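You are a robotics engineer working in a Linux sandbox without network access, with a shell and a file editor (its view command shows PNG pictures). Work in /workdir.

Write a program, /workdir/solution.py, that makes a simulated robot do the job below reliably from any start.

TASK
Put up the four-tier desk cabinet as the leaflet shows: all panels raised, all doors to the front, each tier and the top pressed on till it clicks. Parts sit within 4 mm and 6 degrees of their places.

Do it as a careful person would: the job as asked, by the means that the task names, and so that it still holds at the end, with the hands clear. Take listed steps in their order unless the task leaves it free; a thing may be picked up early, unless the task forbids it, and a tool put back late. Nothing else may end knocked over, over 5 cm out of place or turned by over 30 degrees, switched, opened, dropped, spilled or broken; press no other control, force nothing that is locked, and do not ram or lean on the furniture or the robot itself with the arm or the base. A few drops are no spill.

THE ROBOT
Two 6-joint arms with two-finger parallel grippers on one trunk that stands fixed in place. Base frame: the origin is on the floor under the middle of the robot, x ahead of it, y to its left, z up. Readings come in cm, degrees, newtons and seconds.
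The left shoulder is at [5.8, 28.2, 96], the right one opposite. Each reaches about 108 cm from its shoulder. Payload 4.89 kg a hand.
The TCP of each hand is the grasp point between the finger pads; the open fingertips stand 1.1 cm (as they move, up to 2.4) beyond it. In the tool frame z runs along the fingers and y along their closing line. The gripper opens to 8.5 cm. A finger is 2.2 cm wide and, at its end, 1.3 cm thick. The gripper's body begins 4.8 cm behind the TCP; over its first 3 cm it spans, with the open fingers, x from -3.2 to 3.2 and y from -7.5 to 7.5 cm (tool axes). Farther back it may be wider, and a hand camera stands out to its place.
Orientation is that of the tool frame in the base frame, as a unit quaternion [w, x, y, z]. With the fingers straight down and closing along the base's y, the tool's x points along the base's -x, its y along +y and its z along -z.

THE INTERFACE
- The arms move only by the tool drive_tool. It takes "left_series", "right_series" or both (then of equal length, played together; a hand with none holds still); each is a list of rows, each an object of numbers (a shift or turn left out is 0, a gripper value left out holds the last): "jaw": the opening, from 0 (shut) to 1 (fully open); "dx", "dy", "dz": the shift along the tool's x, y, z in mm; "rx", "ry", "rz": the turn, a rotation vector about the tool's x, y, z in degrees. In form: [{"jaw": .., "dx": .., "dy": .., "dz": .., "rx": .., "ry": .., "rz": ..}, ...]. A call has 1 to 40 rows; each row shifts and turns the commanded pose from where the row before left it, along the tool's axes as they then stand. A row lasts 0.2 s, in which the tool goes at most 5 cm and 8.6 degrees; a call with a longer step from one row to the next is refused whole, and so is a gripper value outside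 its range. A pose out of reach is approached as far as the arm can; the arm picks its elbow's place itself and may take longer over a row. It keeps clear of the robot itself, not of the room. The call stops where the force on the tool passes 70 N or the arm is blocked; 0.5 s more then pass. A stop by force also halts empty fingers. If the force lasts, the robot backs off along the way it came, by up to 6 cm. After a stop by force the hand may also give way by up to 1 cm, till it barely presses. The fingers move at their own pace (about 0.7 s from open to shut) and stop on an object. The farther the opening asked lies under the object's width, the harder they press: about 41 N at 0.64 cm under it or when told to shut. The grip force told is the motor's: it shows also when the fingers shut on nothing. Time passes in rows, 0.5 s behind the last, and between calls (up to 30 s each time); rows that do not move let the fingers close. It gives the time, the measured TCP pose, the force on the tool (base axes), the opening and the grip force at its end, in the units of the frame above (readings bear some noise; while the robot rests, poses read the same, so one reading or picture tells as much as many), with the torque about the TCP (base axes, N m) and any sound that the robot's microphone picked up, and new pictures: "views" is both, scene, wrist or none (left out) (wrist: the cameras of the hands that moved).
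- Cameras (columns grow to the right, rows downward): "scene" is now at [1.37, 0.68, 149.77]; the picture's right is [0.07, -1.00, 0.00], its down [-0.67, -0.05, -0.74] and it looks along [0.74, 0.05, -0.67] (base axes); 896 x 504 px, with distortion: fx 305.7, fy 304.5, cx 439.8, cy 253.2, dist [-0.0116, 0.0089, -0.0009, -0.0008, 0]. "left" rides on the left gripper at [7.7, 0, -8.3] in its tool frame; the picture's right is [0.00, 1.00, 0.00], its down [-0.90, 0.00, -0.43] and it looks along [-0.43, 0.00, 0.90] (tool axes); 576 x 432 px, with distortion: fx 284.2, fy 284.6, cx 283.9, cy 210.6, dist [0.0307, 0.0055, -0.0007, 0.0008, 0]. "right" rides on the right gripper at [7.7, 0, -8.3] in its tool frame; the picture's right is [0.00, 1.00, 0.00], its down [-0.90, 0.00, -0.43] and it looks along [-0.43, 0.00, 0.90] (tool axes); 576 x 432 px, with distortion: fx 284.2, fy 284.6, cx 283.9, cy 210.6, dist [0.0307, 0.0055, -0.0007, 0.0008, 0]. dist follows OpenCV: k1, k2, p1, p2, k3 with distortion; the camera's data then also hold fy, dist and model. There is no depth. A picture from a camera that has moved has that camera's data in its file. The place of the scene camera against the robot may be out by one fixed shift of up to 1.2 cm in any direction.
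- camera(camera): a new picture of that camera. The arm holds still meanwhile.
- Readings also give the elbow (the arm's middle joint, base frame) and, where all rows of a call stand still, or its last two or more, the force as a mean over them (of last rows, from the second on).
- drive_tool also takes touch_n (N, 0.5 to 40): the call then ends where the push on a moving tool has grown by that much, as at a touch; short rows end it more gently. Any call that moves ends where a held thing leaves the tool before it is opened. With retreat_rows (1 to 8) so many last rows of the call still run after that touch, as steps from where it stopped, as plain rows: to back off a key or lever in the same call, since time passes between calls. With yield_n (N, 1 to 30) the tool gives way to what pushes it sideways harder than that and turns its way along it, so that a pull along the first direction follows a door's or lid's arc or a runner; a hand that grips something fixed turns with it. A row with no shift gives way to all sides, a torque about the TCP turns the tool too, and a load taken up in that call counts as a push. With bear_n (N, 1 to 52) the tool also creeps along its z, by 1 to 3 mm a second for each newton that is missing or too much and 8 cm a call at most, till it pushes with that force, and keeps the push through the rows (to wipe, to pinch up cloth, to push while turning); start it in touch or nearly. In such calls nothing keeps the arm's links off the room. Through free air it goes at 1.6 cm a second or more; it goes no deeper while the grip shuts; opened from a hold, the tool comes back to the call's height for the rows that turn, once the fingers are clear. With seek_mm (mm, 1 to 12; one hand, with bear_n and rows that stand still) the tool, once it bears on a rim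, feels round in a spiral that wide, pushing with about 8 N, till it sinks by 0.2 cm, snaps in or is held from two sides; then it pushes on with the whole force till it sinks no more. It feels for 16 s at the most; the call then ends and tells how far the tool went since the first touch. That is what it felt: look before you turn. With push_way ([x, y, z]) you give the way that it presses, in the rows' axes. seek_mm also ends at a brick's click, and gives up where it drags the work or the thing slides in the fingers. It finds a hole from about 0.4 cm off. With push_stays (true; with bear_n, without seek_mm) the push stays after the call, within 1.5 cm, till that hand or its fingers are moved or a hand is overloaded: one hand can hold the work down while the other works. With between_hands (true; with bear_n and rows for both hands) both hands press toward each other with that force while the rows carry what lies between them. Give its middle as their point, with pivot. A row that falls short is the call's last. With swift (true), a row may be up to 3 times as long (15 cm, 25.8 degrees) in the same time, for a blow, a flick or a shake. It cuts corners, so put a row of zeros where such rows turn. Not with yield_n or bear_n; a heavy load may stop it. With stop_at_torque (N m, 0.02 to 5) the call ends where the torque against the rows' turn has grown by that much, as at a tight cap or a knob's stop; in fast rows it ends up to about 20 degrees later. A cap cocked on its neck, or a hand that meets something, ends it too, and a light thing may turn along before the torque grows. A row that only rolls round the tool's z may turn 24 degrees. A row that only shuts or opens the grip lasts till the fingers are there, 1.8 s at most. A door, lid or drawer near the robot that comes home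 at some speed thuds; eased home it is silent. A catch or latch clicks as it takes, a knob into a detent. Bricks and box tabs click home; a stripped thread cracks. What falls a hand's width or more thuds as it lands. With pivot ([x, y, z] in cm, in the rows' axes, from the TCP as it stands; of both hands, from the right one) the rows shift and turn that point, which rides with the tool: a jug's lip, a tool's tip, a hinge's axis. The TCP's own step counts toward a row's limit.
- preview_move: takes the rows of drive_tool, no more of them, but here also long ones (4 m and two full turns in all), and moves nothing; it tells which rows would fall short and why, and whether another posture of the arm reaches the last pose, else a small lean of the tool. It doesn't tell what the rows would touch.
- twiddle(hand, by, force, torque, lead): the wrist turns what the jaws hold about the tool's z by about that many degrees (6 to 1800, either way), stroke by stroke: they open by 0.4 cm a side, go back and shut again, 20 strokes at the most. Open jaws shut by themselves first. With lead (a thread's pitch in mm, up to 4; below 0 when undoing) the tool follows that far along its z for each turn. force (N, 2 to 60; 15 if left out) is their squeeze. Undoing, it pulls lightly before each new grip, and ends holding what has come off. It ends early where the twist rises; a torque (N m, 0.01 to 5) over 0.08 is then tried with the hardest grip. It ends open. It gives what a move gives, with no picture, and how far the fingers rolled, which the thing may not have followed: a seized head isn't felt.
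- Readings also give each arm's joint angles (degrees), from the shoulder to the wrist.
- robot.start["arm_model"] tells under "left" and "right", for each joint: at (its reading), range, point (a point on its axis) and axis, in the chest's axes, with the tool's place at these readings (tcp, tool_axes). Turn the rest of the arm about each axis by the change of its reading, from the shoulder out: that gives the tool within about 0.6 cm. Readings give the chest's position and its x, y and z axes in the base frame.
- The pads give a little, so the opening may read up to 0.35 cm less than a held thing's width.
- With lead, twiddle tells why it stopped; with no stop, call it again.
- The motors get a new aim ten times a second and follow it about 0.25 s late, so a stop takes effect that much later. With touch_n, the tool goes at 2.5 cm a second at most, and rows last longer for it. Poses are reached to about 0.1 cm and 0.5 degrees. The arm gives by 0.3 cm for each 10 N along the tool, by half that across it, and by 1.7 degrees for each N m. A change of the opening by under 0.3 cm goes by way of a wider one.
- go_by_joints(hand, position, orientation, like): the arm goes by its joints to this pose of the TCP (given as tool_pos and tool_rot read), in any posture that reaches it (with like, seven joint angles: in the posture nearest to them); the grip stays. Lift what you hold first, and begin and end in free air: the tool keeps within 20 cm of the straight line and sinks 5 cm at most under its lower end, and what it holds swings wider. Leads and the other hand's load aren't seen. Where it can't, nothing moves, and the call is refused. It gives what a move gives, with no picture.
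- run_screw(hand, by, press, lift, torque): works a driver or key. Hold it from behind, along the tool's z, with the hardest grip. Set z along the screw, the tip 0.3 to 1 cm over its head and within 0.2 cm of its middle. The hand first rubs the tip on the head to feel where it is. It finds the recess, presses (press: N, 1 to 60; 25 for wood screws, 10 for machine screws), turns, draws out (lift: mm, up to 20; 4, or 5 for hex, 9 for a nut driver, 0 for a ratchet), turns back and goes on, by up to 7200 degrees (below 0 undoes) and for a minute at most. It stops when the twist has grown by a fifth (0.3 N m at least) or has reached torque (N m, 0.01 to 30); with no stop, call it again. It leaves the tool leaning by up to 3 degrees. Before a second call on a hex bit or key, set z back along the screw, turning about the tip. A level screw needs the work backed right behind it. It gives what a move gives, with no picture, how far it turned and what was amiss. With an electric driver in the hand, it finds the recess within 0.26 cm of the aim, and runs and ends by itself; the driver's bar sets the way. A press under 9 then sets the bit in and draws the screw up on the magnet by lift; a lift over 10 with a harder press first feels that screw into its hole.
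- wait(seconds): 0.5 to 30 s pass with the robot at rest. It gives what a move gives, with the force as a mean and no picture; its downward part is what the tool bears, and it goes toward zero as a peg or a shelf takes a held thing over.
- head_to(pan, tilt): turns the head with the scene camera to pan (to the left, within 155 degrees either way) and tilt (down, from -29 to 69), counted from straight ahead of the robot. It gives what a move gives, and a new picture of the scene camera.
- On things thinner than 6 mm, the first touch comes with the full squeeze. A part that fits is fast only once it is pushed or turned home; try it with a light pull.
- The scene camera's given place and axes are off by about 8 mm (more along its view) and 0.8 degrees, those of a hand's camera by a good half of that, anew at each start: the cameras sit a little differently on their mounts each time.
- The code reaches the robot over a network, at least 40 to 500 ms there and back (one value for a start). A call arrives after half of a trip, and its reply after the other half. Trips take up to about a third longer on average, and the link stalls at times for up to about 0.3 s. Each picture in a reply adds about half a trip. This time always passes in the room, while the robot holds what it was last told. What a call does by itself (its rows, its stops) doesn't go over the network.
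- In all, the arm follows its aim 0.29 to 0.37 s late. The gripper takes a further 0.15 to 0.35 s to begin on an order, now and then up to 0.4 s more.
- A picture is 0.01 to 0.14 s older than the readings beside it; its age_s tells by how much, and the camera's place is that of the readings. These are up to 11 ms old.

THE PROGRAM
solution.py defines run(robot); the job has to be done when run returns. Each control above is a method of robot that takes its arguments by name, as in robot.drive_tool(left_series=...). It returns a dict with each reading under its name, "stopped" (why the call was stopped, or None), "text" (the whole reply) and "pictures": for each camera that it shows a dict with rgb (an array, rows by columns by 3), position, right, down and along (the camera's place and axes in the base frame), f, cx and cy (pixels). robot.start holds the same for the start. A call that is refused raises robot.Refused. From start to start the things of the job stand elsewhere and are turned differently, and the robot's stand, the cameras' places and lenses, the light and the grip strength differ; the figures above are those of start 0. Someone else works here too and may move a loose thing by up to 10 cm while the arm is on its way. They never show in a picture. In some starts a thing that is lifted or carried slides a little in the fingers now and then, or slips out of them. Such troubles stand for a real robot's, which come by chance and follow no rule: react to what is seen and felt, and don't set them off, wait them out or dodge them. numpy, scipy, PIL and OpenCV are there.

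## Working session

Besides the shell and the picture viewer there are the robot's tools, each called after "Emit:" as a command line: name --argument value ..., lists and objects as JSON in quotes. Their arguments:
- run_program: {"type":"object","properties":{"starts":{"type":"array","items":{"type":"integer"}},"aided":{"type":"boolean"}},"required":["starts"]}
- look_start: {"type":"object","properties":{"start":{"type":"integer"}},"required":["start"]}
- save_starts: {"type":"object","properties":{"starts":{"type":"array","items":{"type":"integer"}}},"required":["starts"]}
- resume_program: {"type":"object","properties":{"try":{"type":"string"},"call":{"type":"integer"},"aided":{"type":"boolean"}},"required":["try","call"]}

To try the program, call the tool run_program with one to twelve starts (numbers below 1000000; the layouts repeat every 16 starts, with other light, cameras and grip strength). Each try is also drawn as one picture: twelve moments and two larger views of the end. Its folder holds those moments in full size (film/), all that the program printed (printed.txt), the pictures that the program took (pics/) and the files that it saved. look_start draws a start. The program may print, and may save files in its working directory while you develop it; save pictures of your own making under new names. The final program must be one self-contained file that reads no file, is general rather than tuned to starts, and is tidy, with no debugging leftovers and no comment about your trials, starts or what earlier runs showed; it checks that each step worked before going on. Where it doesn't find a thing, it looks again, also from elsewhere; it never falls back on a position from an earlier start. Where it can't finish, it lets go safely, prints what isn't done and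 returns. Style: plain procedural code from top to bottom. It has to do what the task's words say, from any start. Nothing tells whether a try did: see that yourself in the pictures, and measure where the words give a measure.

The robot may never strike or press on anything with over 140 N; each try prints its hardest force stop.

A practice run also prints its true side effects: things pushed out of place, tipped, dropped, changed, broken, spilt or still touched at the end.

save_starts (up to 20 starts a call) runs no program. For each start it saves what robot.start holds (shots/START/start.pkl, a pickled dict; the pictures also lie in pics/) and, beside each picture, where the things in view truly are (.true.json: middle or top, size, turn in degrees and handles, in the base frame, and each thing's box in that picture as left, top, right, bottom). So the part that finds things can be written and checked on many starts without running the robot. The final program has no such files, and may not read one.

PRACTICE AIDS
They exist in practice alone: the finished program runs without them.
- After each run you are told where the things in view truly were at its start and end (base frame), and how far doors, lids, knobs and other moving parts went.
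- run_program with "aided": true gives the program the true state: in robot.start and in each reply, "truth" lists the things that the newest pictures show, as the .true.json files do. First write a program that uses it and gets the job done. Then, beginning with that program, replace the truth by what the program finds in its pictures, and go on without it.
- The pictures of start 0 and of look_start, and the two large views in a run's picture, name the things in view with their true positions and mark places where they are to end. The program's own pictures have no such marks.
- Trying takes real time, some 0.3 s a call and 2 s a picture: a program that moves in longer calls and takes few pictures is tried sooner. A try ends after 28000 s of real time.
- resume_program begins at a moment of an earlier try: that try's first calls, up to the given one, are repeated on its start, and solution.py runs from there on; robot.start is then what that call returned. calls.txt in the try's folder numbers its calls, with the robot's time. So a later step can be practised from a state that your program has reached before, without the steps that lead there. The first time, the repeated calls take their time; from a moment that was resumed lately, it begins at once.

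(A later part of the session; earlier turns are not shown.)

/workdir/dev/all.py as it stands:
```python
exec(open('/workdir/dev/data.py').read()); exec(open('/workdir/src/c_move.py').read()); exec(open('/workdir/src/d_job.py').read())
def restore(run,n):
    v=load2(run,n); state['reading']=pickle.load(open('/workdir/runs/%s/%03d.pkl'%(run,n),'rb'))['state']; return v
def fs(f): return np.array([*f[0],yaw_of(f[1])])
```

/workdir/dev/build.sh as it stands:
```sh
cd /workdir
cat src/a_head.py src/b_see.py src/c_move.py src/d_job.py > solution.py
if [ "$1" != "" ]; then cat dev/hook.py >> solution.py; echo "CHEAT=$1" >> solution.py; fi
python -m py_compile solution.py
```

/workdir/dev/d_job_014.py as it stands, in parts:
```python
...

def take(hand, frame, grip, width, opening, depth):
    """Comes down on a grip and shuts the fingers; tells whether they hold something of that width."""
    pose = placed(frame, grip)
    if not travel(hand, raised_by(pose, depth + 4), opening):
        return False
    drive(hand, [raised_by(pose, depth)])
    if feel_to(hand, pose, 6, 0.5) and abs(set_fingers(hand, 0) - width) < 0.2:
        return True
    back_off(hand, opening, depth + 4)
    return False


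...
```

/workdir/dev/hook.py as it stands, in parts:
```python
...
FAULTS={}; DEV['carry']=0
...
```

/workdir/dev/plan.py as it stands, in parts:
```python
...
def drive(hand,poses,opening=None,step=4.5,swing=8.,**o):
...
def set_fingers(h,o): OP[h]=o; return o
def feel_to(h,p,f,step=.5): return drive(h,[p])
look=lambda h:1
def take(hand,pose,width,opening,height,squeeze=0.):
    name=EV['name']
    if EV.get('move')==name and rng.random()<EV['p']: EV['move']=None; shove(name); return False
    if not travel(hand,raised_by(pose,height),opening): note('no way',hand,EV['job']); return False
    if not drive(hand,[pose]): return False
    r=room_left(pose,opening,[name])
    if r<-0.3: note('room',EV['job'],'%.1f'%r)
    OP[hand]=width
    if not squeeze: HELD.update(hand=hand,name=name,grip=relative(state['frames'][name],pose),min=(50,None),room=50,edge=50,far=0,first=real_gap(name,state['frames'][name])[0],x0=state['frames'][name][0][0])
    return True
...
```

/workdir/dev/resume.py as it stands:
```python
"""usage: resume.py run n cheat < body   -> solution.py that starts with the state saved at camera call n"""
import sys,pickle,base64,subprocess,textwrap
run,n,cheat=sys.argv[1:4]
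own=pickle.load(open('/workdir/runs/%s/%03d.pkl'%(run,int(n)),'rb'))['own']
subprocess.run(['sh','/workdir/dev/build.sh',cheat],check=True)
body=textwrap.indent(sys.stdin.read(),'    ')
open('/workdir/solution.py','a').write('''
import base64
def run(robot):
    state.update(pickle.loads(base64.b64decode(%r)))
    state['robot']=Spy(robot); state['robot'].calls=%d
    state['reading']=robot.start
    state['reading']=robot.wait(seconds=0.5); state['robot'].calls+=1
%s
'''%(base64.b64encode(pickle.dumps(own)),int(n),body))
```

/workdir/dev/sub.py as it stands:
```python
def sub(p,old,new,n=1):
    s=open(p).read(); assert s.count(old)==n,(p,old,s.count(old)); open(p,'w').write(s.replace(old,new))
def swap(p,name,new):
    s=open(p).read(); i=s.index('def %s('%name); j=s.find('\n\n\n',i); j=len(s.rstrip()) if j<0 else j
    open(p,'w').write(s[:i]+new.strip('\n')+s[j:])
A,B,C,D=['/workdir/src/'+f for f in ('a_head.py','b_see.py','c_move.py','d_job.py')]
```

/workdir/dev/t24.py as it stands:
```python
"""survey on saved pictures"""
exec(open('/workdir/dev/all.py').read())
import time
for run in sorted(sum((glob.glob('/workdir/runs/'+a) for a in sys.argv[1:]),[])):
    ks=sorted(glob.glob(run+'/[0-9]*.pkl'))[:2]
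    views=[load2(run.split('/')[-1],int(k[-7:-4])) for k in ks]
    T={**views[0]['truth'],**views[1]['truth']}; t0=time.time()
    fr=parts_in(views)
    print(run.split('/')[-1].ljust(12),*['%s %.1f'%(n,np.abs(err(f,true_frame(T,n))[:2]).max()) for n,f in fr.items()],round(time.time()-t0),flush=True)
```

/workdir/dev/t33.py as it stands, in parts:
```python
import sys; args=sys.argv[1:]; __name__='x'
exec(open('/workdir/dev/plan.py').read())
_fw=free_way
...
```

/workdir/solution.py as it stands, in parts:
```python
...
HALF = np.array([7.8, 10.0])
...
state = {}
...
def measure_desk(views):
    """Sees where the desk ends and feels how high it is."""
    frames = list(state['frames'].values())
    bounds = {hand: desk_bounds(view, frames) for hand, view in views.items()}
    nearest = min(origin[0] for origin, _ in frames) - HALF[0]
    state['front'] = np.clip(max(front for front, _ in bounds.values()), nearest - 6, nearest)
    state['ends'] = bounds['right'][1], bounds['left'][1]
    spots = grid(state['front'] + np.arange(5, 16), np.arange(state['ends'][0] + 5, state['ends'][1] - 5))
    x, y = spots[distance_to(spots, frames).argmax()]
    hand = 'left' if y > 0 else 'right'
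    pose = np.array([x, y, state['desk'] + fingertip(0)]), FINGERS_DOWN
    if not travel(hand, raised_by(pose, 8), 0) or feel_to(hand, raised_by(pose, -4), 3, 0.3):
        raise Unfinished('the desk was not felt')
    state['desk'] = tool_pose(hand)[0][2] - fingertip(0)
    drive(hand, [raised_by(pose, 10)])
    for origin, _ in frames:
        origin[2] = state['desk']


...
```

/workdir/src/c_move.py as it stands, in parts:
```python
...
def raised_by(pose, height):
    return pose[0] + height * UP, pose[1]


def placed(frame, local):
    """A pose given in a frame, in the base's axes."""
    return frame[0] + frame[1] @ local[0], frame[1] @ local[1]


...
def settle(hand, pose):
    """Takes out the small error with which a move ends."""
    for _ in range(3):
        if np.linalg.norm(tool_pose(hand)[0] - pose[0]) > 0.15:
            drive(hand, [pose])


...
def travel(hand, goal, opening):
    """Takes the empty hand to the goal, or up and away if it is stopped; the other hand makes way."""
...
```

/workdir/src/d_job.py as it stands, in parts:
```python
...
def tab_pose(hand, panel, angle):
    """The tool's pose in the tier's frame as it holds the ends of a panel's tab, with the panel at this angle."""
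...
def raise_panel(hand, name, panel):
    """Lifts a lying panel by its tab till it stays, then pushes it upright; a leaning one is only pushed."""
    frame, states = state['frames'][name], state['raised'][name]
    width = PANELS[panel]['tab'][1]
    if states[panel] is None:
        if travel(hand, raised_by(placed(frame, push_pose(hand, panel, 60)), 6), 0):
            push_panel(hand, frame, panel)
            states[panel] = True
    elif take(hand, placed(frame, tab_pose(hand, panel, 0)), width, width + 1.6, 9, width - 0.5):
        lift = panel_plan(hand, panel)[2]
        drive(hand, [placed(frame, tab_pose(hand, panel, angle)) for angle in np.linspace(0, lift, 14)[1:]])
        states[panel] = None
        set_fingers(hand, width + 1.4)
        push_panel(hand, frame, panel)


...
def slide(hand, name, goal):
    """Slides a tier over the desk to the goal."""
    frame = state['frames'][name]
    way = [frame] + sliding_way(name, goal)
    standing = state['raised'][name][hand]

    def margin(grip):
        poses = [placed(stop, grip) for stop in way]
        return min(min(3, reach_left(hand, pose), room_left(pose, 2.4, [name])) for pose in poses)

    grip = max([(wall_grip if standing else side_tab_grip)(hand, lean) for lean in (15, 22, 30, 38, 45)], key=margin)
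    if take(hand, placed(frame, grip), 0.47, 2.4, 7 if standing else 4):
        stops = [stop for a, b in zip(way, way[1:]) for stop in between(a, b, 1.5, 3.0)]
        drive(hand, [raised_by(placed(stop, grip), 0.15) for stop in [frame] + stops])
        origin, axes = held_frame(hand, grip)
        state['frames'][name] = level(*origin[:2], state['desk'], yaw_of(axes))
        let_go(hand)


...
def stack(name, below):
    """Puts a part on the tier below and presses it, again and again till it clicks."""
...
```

```bash
cd /workdir; python - <<'E'
exec(open('dev/sub.py').read())
swap(C,'take','''
def take(hand, frame, grip, width, opening, height, squeeze=0.0):
    """Feels down to a grip on a part and shuts the fingers; tells whether they hold something of that width."""
    pose, above = placed(frame, grip), placed(frame, raised_by(grip, height))
    if not travel(hand, above, opening):
        return False
    if feel_to(hand, pose, 6):
        settle(hand, pose)
        if abs(set_fingers(hand, squeeze) - width + 0.04) < 0.23:
            return True
    set_fingers(hand, opening)
    drive(hand, [above])
    return False
''')
sub(D,"take(hand, placed(frame, tab_pose(hand, panel, 0)), width,","take(hand, frame, tab_pose(hand, panel, 0), width,")
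sub(D,"take(hand, placed(frame, grip), ","take(hand, frame, grip, ",2)
sub('dev/plan.py',"def take(hand,pose,width,opening,height,squeeze=0.):\n","def take(hand,frame,grip,width,opening,height,squeeze=0.):\n    pose=placed(frame,grip)\n")
E
python dev/resume.py 025_start20 178 False <<'E'
FAULTS.update({2:0.42}); DEV['up']=1; DEV['go_on']=1
_bo=globals()['bring_over']; todo=[0.6,0.5]
def bo(*a):
    if DEV['carry']>=2 and todo: FAULTS[DEV['carry']+2]=todo.pop(0)
    return _bo(*a)
globals()['bring_over']=bo
try:
    stack('blue','white'); print('up')
except Unfinished as e: print(e)
E
```

```text
(no output)
```

Emit:
resume_program --try "025_start20" --call 178 --aided true

```text
start 20: the program ran to its end; ended at 828 s after 195 calls; force stops 0; side effects: none; picture: runs/028_start20/film.png
truly, at the start (base frame, cm): white desk tier middle [74.4, -5.9, 75.2], turned -88.0 degrees; blue desk tier middle [71.0, 18.3, 75.2], turned -89.0 degrees; green desk tier middle [72.5, -29.9, 75.2], turned -88.0 degrees; pink desk tier middle [94.6, 13.5, 75.2], turned -85.0 degrees; desk cabinet top middle [95.9, -30.9, 75.3], turned -100.0 degrees; green desk tier door frame middle [68.4, -30.1, 75.2], turned to -0.0 degrees (shut 0.0, open 90.0); green desk tier right door middle [68.9, -34.1, 75.3], turned to -0.0 degrees (shut 0.0, open 95.0); green desk tier left door middle [68.7, -26.0, 75.3], turned to -0.0 degrees (shut 0.0, open 95.0); green desk tier right side panel middle [72.7, -36.2, 75.8], turned to -0.0 degrees (shut 0.0, open 90.0); green desk tier left side panel middle [72.3, -23.7, 75.8], turned to -0.0 degrees (shut 0.0, open 90.0); green desk tier back panel middle [76.3, -29.8, 75.2], turned to -0.0 degrees (shut 0.0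, open 90.0); white desk tier right side panel middle [74.6, -12.2, 75.8], turned to -0.0 degrees (shut 0.0, open 90.0); blue desk tier right door middle [67.3, 14.2, 75.3], turned to -0.0 degrees (shut 0.0, open 95.0); blue desk tier door frame middle [66.9, 18.2, 75.2], turned to -0.0 degrees (shut 0.0, open 90.0); white desk tier right door middle [70.8, -10.1, 75.3], turned to -0.0 degrees (shut 0.0, open 95.0); blue desk tier left door middle [67.2, 22.3, 75.3], turned to -0.0 degrees (shut 0.0, open 95.0)
truly, at the end (base frame, cm): white desk tier middle [73.9, -13.7, 75.2], turned -82.0 degrees; blue desk tier middle [73.9, -13.7, 82.8], turned -82.0 degrees; green desk tier middle [70.2, -46.1, 75.2], turned -90.0 degrees; pink desk tier middle [94.6, 13.5, 75.2], turned -85.0 degrees; desk cabinet top middle [95.9, -30.9, 75.3], turned -100.0 degrees; blue desk tier back panel middle [81.0, -12.7, 86.2], turned to 90.0 degrees (shut 0.0, open 90.0); blue desk tier door frame middle [66.7, -14.7, 85.9], turned to 90.0 degrees (shut 0.0, open 90.0); blue desk tier right door middle [67.2, -18.7, 86.3], turned to 0.0 degrees (shut 0.0, open 95.0); blue desk tier left door middle [66.1, -10.7, 86.3], turned to 0.0 degrees (shut 0.0, open 95.0); blue desk tier right side panel middle [75.1, -23.1, 86.5], turned to 90.0 degrees (shut 0.0, open 90.0); blue desk tier left side panel middle [72.6, -4.3, 86.5], turned to 90.0 degrees (shut 0.0, open 90.0); white desk tier door frame middle [66.7, -14.7, 78.3], turned to 90.0 degrees (shut 0.0, open 90.0); white desk tier right door middle [67.2, -18.7, 78.7], turned to 0.0 degrees (shut 0.0, open 95.0); white desk tier left door middle [66.1, -10.7, 78.7], turned to 0.0 degrees (shut 0.0, open 95.0); white desk tier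 right side panel middle [75.1, -23.1, 78.9], turned to 90.0 degrees (shut 0.0, open 90.0); white desk tier left side panel middle [72.6, -4.3, 78.9], turned to 90.0 degrees (shut 0.0, open 90.0)
truly, parts that move: green desk tier door frame turns from 0 (shut) to 90 (open) degrees: -0 at the start, -0 to -0 on the way, -0 at the end; green desk tier right door turns from 0 (shut) to 95 (open) degrees: -0 at the start, -0 to -0 on the way, -0 at the end; green desk tier left door turns from 0 (shut) to 95 (open) degrees: -0 at the start, -0 to -0 on the way, -0 at the end; green desk tier right side panel turns from 0 (shut) to 90 (open) degrees: -0 at the start, -0 to -0 on the way, -0 at the end; green desk tier left side panel turns from 0 (shut) to 90 (open) degrees: -0 at the start, -0 to -0 on the way, -0 at the end; green desk tier back panel turns from 0 (shut) to 90 (open) degrees: -0 at the start, -0 to -0 on the way, -0 at the end; white desk tier right side panel turns from 0 (shut) to 90 (open) degrees: -0 at the start, -0 to 90 on the way, 90 at the end; blue desk tier right door turns from 0 (shut) to 95 (open) degrees: -0 at the start, -0 to -0 on the way, 0 at the end
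up
```

```bash
cd /workdir; grep -v "   #" runs/028_start20/log.txt | grep -vE " (unfold|put_on|bring_over left|HELD|take left)|\] 0\.[1-4][0-9] " | cut -c1-120 | tail -60
```

```text
394 stack blue white
395 SEE #181 blue [71.17 29.43 73.99 -0.2 ] 0.87 UUUU err [ 0.13  0.06 -0.01  0.1 ] [90, 90, 90, 90, 0, 0]
399 SEE #183 white [73.25 -6.1  73.99  0.14] 0.74 UUUU err [ 0.05  0.1  -0.01  0.14] [90, 90, 90, 90, 0, 0]
404 SEE #185 blue [71.18 29.44 73.99 -0.19] 0.86 UUUU err [ 0.15  0.07 -0.01  0.11] [90, 90, 90, 90, 0, 0]
412  -> take True
417 DROP at [73.28 10.21 85.49 -0.1 ]
424  -> bring_over False
424 set_down left blue [ -3.57   9.45   6.23 180.  ] [73.29 22.9  73.99  0.  ] [73.25 -6.1  81.59  0.14]
443 SEE #205 blue [73.67 22.88 73.99 -1.55] 0.07 ??U? err [ -1.8   16.12  -4.81 -20.6 ] [90, 90, 90, 90, 0, 0]
486 SEE #217 blue [75.59  6.22 78.84 15.91] 0.79 UUUU err [ 0.12 -0.54  0.04 -3.15] [90, 90, 90, 90, 0, 0]
493 SEE #219 blue [75.55  6.22 78.9  15.78] 0.81 UUUU err [ 0.08 -0.54  0.1  -3.28] [90, 90, 90, 90, 0, 0]
495 SEE #221 blue [75.58  6.21 78.93 15.77] 0.82 UUUU err [ 0.11 -0.56  0.13 -3.29] [90, 90, 90, 90, 0, 0]
503  -> take True
503 take_back left [ -3.54   9.45   6.25 180.  ] [73.29 22.9  73.99  0.  ]
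506 set_down left blue [ -3.54   9.45   6.25 180.  ] [73.29 22.9  73.99  0.  ] [73.25 -6.1  81.59  0.14]
516 SEE #232 blue [73.18 23.03 73.99 -0.07] 0.86 UUUU err [ 0.08  0.03 -0.01 -0.07] [90, 90, 90, 90, 0, 0]
519 SEE #234 blue [73.2  23.05 73.99 -0.06] 0.84 UUUU err [ 0.1   0.05 -0.01 -0.06] [90, 90, 90, 90, 0, 0]
520 SEE #236 blue [73.24 23.06 73.99 -0.06] 0.83 UUUU err [ 0.14  0.06 -0.01 -0.06] [90, 90, 90, 90, 0, 0]
524 SEE #238 white [73.48 -9.75 73.99  5.  ] 0.84 UUUU err [ 0.08  0.05 -0.01  0.14] [90, 90, 90, 90, 0, 0]
528 SEE #240 white [73.46 -9.73 73.99  5.11] 0.81 UUUU err [ 0.06  0.07 -0.01  0.25] [90, 90, 90, 90, 0, 0]
531 SEE #242 blue [73.19 23.09 73.99 -0.04] 0.86 UUUU err [ 0.09  0.09 -0.01 -0.04] [90, 90, 90, 90, 0, 0]
539  -> take True
544 DROP at [73.45  1.79 85.69  2.86]
551  -> bring_over False
551 set_down left blue [ -3.57   9.45   6.28 180.  ] [73.29 19.27 73.99  0.  ] [73.46 -9.73 81.59  5.11]
616 SEE #275 blue [73.17  8.34 78.01  1.29] 0.82 UUUU err [ 0.17 -0.6   0.01 -0.04] [90, 90, 90, 90, 0, 0]
622 SEE #277 blue [73.19  8.34 78.05  1.25] 0.86 UUUU err [ 0.19 -0.59  0.05 -0.08] [90, 90, 90, 90, 0, 0]
624 SEE #279 blue [73.17  8.31 78.06  1.2 ] 0.82 UUUU err [ 0.17 -0.63  0.06 -0.13] [90, 90, 90, 90, 0, 0]
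633  -> take True
633 take_back left [ -3.56   9.45   6.35 180.  ] [73.29 19.27 73.99  0.  ]
635 set_down left blue [ -3.56   9.45   6.35 180.  ] [73.29 19.27 73.99  0.  ] [73.46 -9.73 81.59  5.11]
645 SEE #290 blue [73.27 19.26 73.99 -0.15] 0.87 UUUU err [ 0.1   0.02 -0.01  0.15] [90, 90, 90, 90, 0, 0]
648 SEE #292 blue [73.31 19.3  73.99 -0.1 ] 0.83 UUUU err [ 0.15  0.07 -0.01  0.2 ] [90, 90, 90, 90, 0, 0]
650 SEE #294 blue [73.31 19.26 73.99 -0.2 ] 0.85 UUUU err [ 0.14  0.03 -0.01  0.1 ] [90, 90, 90, 90, 0, 0]
654 SEE #296 white [73.22 -9.68 73.99  5.91] 0.79 UUUU err [ 0.12  0.05 -0.01 -0.19] [90, 90, 90, 90, 0, 0]
660 SEE #298 blue [73.28 19.3  73.99 -0.13] 0.86 UUUU err [ 0.12  0.06 -0.01  0.18] [90, 90, 90, 90, 0, 0]
668  -> take True
673 DROP at [73.24  4.73 85.63  3.1 ]
680  -> bring_over False
680 set_down left blue [ -3.55   9.45   6.28 180.  ] [73.29 19.32 73.99  0.  ] [73.22 -9.68 81.59  5.91]
746 SEE #331 blue [70.44  2.27 78.35 12.39] 0.89 U?UU err [ 0.24 -0.59  0.15  0.09] [90, 90, 90, 90, 0, 0]
754 SEE #333 blue [70.45  2.29 78.33 12.24] 0.91 UUUU err [ 0.25 -0.58  0.13 -0.06] [90, 90, 90, 90, 0, 0]
756 SEE #335 blue [70.46  2.25 78.38 12.26] 0.84 UUUU err [ 0.26 -0.62  0.18 -0.05] [90, 90, 90, 90, 0, 0]
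765  -> take True
765 take_back left [ -3.64   9.45   6.39 180.  ] [73.29 19.32 73.99  0.  ]
768 set_down left blue [ -3.64   9.45   6.39 180.  ] [73.29 19.32 73.99  0.  ] [73.22 -9.68 81.59  5.91]
778 SEE #346 blue [73.12 19.35 73.99 -0.01] 0.90 UUUU err [ 0.12  0.02 -0.01 -0.01] [90, 90, 90, 90, 0, 0]
781 SEE #348 blue [73.15 19.38 73.99  0.01] 0.86 UUUU err [ 0.15  0.04 -0.01  0.01] [90, 90, 90, 90, 0, 0]
782 SEE #350 blue [73.16 19.37 73.99 -0.  ] 0.85 UUUU err [ 0.16  0.03 -0.01 -0.  ] [90, 90, 90, 90, 0, 0]
786 SEE #352 white [ 74.04 -13.78  73.99   7.72] 0.80 UUUU err [ 0.1   0.05 -0.01  0.1 ] [90, 90, 90, 90, 0, 0]
789 SEE #354 white [ 74.01 -13.79  73.99   7.87] 0.78 UUUU err [ 0.07  0.04 -0.01  0.25] [90, 90, 90, 90, 0, 0]
795 SEE #356 blue [73.17 19.4  73.99 -0.03] 0.84 UUUU err [ 0.17  0.06 -0.01 -0.03] [90, 90, 90, 90, 0, 0]
803  -> take True
808  -> bring_over True
808 seat left blue [ -3.44   9.45   6.39 180.  ] [ 74.01 -13.79  81.59   7.87]
814  -> seat True
816 press_home left blue
```

```bash
cd /workdir; awk 'length>120{print FILENAME": "FNR": "length}' src/*.py; (python dev/t22.py 2 4 '025_start2[0-5]' '024_start1*' > /tmp/a.txt 2>&1 & (python dev/t24.py '02[45]_*' > /tmp/b.txt 2>&1 ); wait); tail -5 /tmp/a.txt; tail -18 /tmp/b.txt | cut -c1-170
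```

```text
Still running in the background as job /tmp/bash_jobs.1000/65cbd78eb028 (pid 1427).
```

```bash
cd /workdir; cat /tmp/bash_jobs.1000/65cbd78eb028/stdout; cat dev/t24.py
```

```text
025_start20 380 top  ->  0.54 [-0.35  0.05  0.19] [0, 0, 0, 0] [ 3.69 -3.52 -5.82]
025_start21 384 top  ->  0.66 [-0.55 -0.01  0.03] [0, 0, 0, 0] [-2.04  0.79 -1.28]
025_start22 83 white UU?f -> UU?f 0.79 [0.01 0.03 0.13] [90, 90, 90, 0] [ 0.94 -2.73 -4.86]
024_start16 85 white UU?f -> UU?f 0.79 [-0.17 -0.   -0.09] [90, 90, 90, 0] [3.17 2.21 9.34]
243 bad 4 time 621 [0.66 0.68 0.73 0.81 0.85]
024_start16  blue 0.5 pink 0.3 green 0.8 white 0.8 top 1.0 46
024_start19  blue 0.6 green 0.5 pink 0.7 white 0.8 top 0.7 44
024_start23  blue 0.1 pink 0.3 green 0.1 white 0.2 top 0.1 47
024_start24  blue 0.3 pink 0.2 green 0.1 white 0.2 top 0.3 45
024_start26  blue 0.6 pink 0.4 green 0.8 white 1.0 top 0.9 45
024_start27  blue 0.2 pink 0.2 green 0.4 white 0.4 top 0.3 46
025_start17  blue 0.2 green 0.5 pink 0.2 white 0.6 top 0.5 44
025_start18  blue 0.4 green 0.7 pink 0.7 white 0.8 top 0.8 44
025_start20  blue 0.2 pink 0.1 green 0.4 white 0.4 top 0.2 44
025_start21  blue 0.5 pink 0.5 green 0.4 white 0.6 top 0.3 44
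025_start22  blue 0.3 pink 0.3 green 0.9 white 0.1 top 1.0 47
025_start25  blue 0.3 pink 0.3 green 0.2 white 0.2 top 0.3 45
025_start28  blue 0.1 green 0.2 pink 0.2 white 0.2 top 0.3 50
025_start29  blue 0.3 pink 0.3 green 0.9 white 1.0 top 1.0 47
025_start30  blue 0.5 green 0.5 pink 0.8 white 0.7 top 0.7 46
025_start31  blue 0.4 pink 0.4 green 0.6 white 0.4 top 0.5 46
"""survey on saved pictures"""
exec(open('/workdir/dev/all.py').read())
import time
for run in sorted(sum((glob.glob('/workdir/runs/'+a) for a in sys.argv[1:]),[])):
    ks=sorted(glob.glob(run+'/[0-9]*.pkl'))[:2]
    views=[load2(run.split('/')[-1],int(k[-7:-4])) for k in ks]
    T={**views[0]['truth'],**views[1]['truth']}; t0=time.time()
    fr=parts_in(views)
    print(run.split('/')[-1].ljust(12),*['%s %.1f'%(n,np.abs(err(f,true_frame(T,n))[:2]).max()) for n,f in fr.items()],round(time.time()-t0),flush=True)
```

```bash
cd /workdir; grep -h " END" runs/02[45]_*/log.txt | sed 's/np.float64//g' | awk '{printf "%.1f %s %s | ", $5, substr($6,3,5), substr($7,2,4)}'; echo; python - <<'E'
exec(open('dev/sub.py').read())
sub(D,"""    state['ends'] = bounds['right'][1], bounds['left'][1]
""","""    ys = [origin[1] for origin, _ in frames]
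    state['ends'] = min(bounds['right'][1], min(ys) - HALF[1]), max(bounds['left'][1], max(ys) + HALF[1])
""")
E
python dev/plan.py 0 32 2 2; sh dev/build.sh; wc solution.py; awk 'length>120' solution.py; sed -n '/^def find(/,/^# ---/p;/^def leaning_frames/,/^def handle_grip/p;/^def stack/,$p' solution.py; cp solution.py dev/solution_029.py
```

```text
61.5 -55.4 54.5 | 66.1 -60.3 49.5 | 61.3 -63.8 44.3 | 66.5 -59.3 50.0 | 61.8 -54.3 54.3 | 61.4 -59.2 49.8 | 66.6 -54.3 55.1 | 65.7 -49.9 59.0 | 61.5 -59.5 50.0 | 66.0 -53.7 54.3 | 61.7 -55.2 54.9 | 61.2 -54.2 55.2 | 61.4 -64.2 44.7 | 61.2 -53.6 55.7 | 65.7 -49.0 60.0 | 61.9 -53.6 54.4 | 
bad 0 of 32
 1176  7077 53659 solution.py
def find(hand, name, views):
    """Measures a part from close by; if it is not where it was, looks for it from farther off and from the sides."""
    for distance, spin in views:
        for _ in range(3):
            frame = state['frames'][name]
            view = look_at(hand, frame[0], distance, spin)
            if view is None:
                break
            fit, states, share = recognise(view, name, 12 if distance < 30 else 24)
            if share < 0.55:
                break
            state['frames'][name] = fit
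            if distance < 30 and np.linalg.norm(fit[0] - frame[0]) < 2.5:
                state['raised'][name] = states
                return True
            distance, spin = 27, 0
    return False


def locate(hand, name, guesses=()):
    """The part's frame, sought where it last was, or from afar at each of the guesses."""
    for guess in guesses or [state['frames'][name]]:
        state['frames'][name] = guess
        if find(hand, name, FAR_VIEWS if guesses else ALL_VIEWS):
            return state['frames'][name]
    raise Unfinished('the %s part was not found' % name)


# ---------------------------------------------------------------- raising the panels
def leaning_frames(hand, target):
    """Frames of a part that has come down with one side on the desk and the other on the stack's edge."""
    height = target[0][2] + WALL_TOP - PITCH - state['desk']
    edge = shifted(target, np.array([0, 9.5 * SIDE[hand], WALL_TOP - PITCH, 0, 0, 0]))
    frames = []
    for length in (18.5, 15, 12.5):
        if height < 0.7 * length:
            tilted = edge[0], edge[1] @ turn(AHEAD, -SIDE[hand] * np.degrees(np.arcsin(height / length)))
            frames.append(placed(tilted, level(0, SIDE[hand] * (length - HALF[1]), 0, 0)))
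    return frames


def set_down(hand, name, grip, beside, target):
    """Lowers the part straight onto the stack or the desk, lets go, and looks where it has come to lie."""
    origin, axes = held_frame(hand, grip)
    over_stack = np.linalg.norm((origin - target[0])[:2]) < 9
    place = level(*origin[:2], target[0][2] if over_stack else state['desk'], yaw_of(axes))
    if holding(hand) and (origin[2] < place[0][2] + 6 or carry(hand, grip, [raised_by(place, 5.5)])):
        feel_to(hand, placed(raised_by(place, -1), grip), 4, 0.3)
    if over_stack:
        guesses = [place, beside] if holding(hand) else [beside, place]
    else:
        guesses = [place, target]
    let_go(hand)
    locate(hand, name, guesses + leaning_frames(hand, target))


def put_on(hand, name, grip, target):
    """Seats the held part on the stack; sets it down if it slides in the fingers, takes it back if it does not fit."""
    grip = grip_as_taken(hand, state['frames'][name], grip)
    beside = free_place(name, target[0][0], target[0][1] + 29 * SIDE[hand], gap=4.5)
    if not on_desk(name):
        take_back(hand, grip, beside)
    elif bring_over(hand, name, grip, beside, target):
        if seat(hand, name, grip, target):
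            state['frames'][name] = target
            if name == 'top':
                press_till_click(hand, name)
            let_go(hand)
            return
        take_back(hand, grip, beside)
    set_down(hand, name, grip, beside, target)


def handle_grip(spin, lean):
def stack(name, below):
    """Puts a part on the tier below and presses it, again and again till it clicks."""
    misses = 0
    for _ in range(14):
        if on_desk(name):
            hand = 'left' if state['frames'][name][0][1] > state['frames'][below][0][1] else 'right'
            if name != 'top':
                unfold(hand, name)
            target = measure_seat(hand, below)
        frame = locate(hand, name)
        if name == 'top':
            frame, grip, width = plan_top(hand, target, misses % 4)
            state['frames'][name] = frame
        else:
            grip, width = wall_grip(hand, 15), 0.44
        if take(hand, frame, grip, width, min(width + 2, OPEN), 4 if name == 'top' else 7):
            put_on(hand, name, grip, target)
        else:
            misses += 1
        distance, angle = off_seat(name, target)
        if not clicked(name) and distance < 0.5 and angle < 4:
            press_home(hand, name)
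        if clicked(name):
            state['frames'][name] = target
            return
    raise Unfinished('the %s part is not on' % name)


def check_cabinet():
    """Looks whether the top sits square on the highest tier."""
    target = raised_by(state['frames'][TIERS[-1]], PITCH)
    locate('right', 'top')
    distance, angle = off_seat('top', target)
    if distance > 0.4 or angle > 6:
        raise Unfinished('the top seems to sit %.1f cm and %.0f degrees off its place' % (distance, angle))


def release(hand):
    """Sets down whatever the hand still grips."""
    if holding(hand) and state['reading'][hand + '_finger_force'] > 10:
        feel_to(hand, raised_by(tool_pose(hand), -40), 4)
        let_go(hand)


def run(robot):
    state.update(robot=robot, reading=robot.start, desk=DESK_HEIGHT, clicks=0, frames={},
                 mount={hand: np.zeros(6) for hand in SIDE},
                 raised={name: {} if name == 'top' else dict.fromkeys(PANELS, False) for name in PARTS})
    try:
        prepare()
        build_base()
        for below, name in zip(PARTS, PARTS[1:]):
            stack(name, below)
        check_cabinet()
        print('The cabinet is up.')
    except (Unfinished, robot.Refused) as reason:
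        print('Not finished: %s. Not yet on: %s.' % (reason, ', '.join(PARTS[state['clicks'] + 1:]) or 'nothing'))
        for hand in SIDE:
            release(hand)
    for hand in SIDE:
        park(hand)
```

```bash
cd /workdir; ls; wc -l solution.py; cmp solution.py dev/solution_029.py && echo same; ls runs | tail -20
```

```text
__pycache__
dev
pics
runs
shots
solution.py
src
start0
1176 solution.py
same
023_start6
024_start16
024_start19
024_start23
024_start24
024_start26
024_start27
025_start17
025_start18
025_start20
025_start21
025_start22
025_start25
025_start28
025_start29
025_start30
025_start31
026_start20
027_start20
028_start20
```

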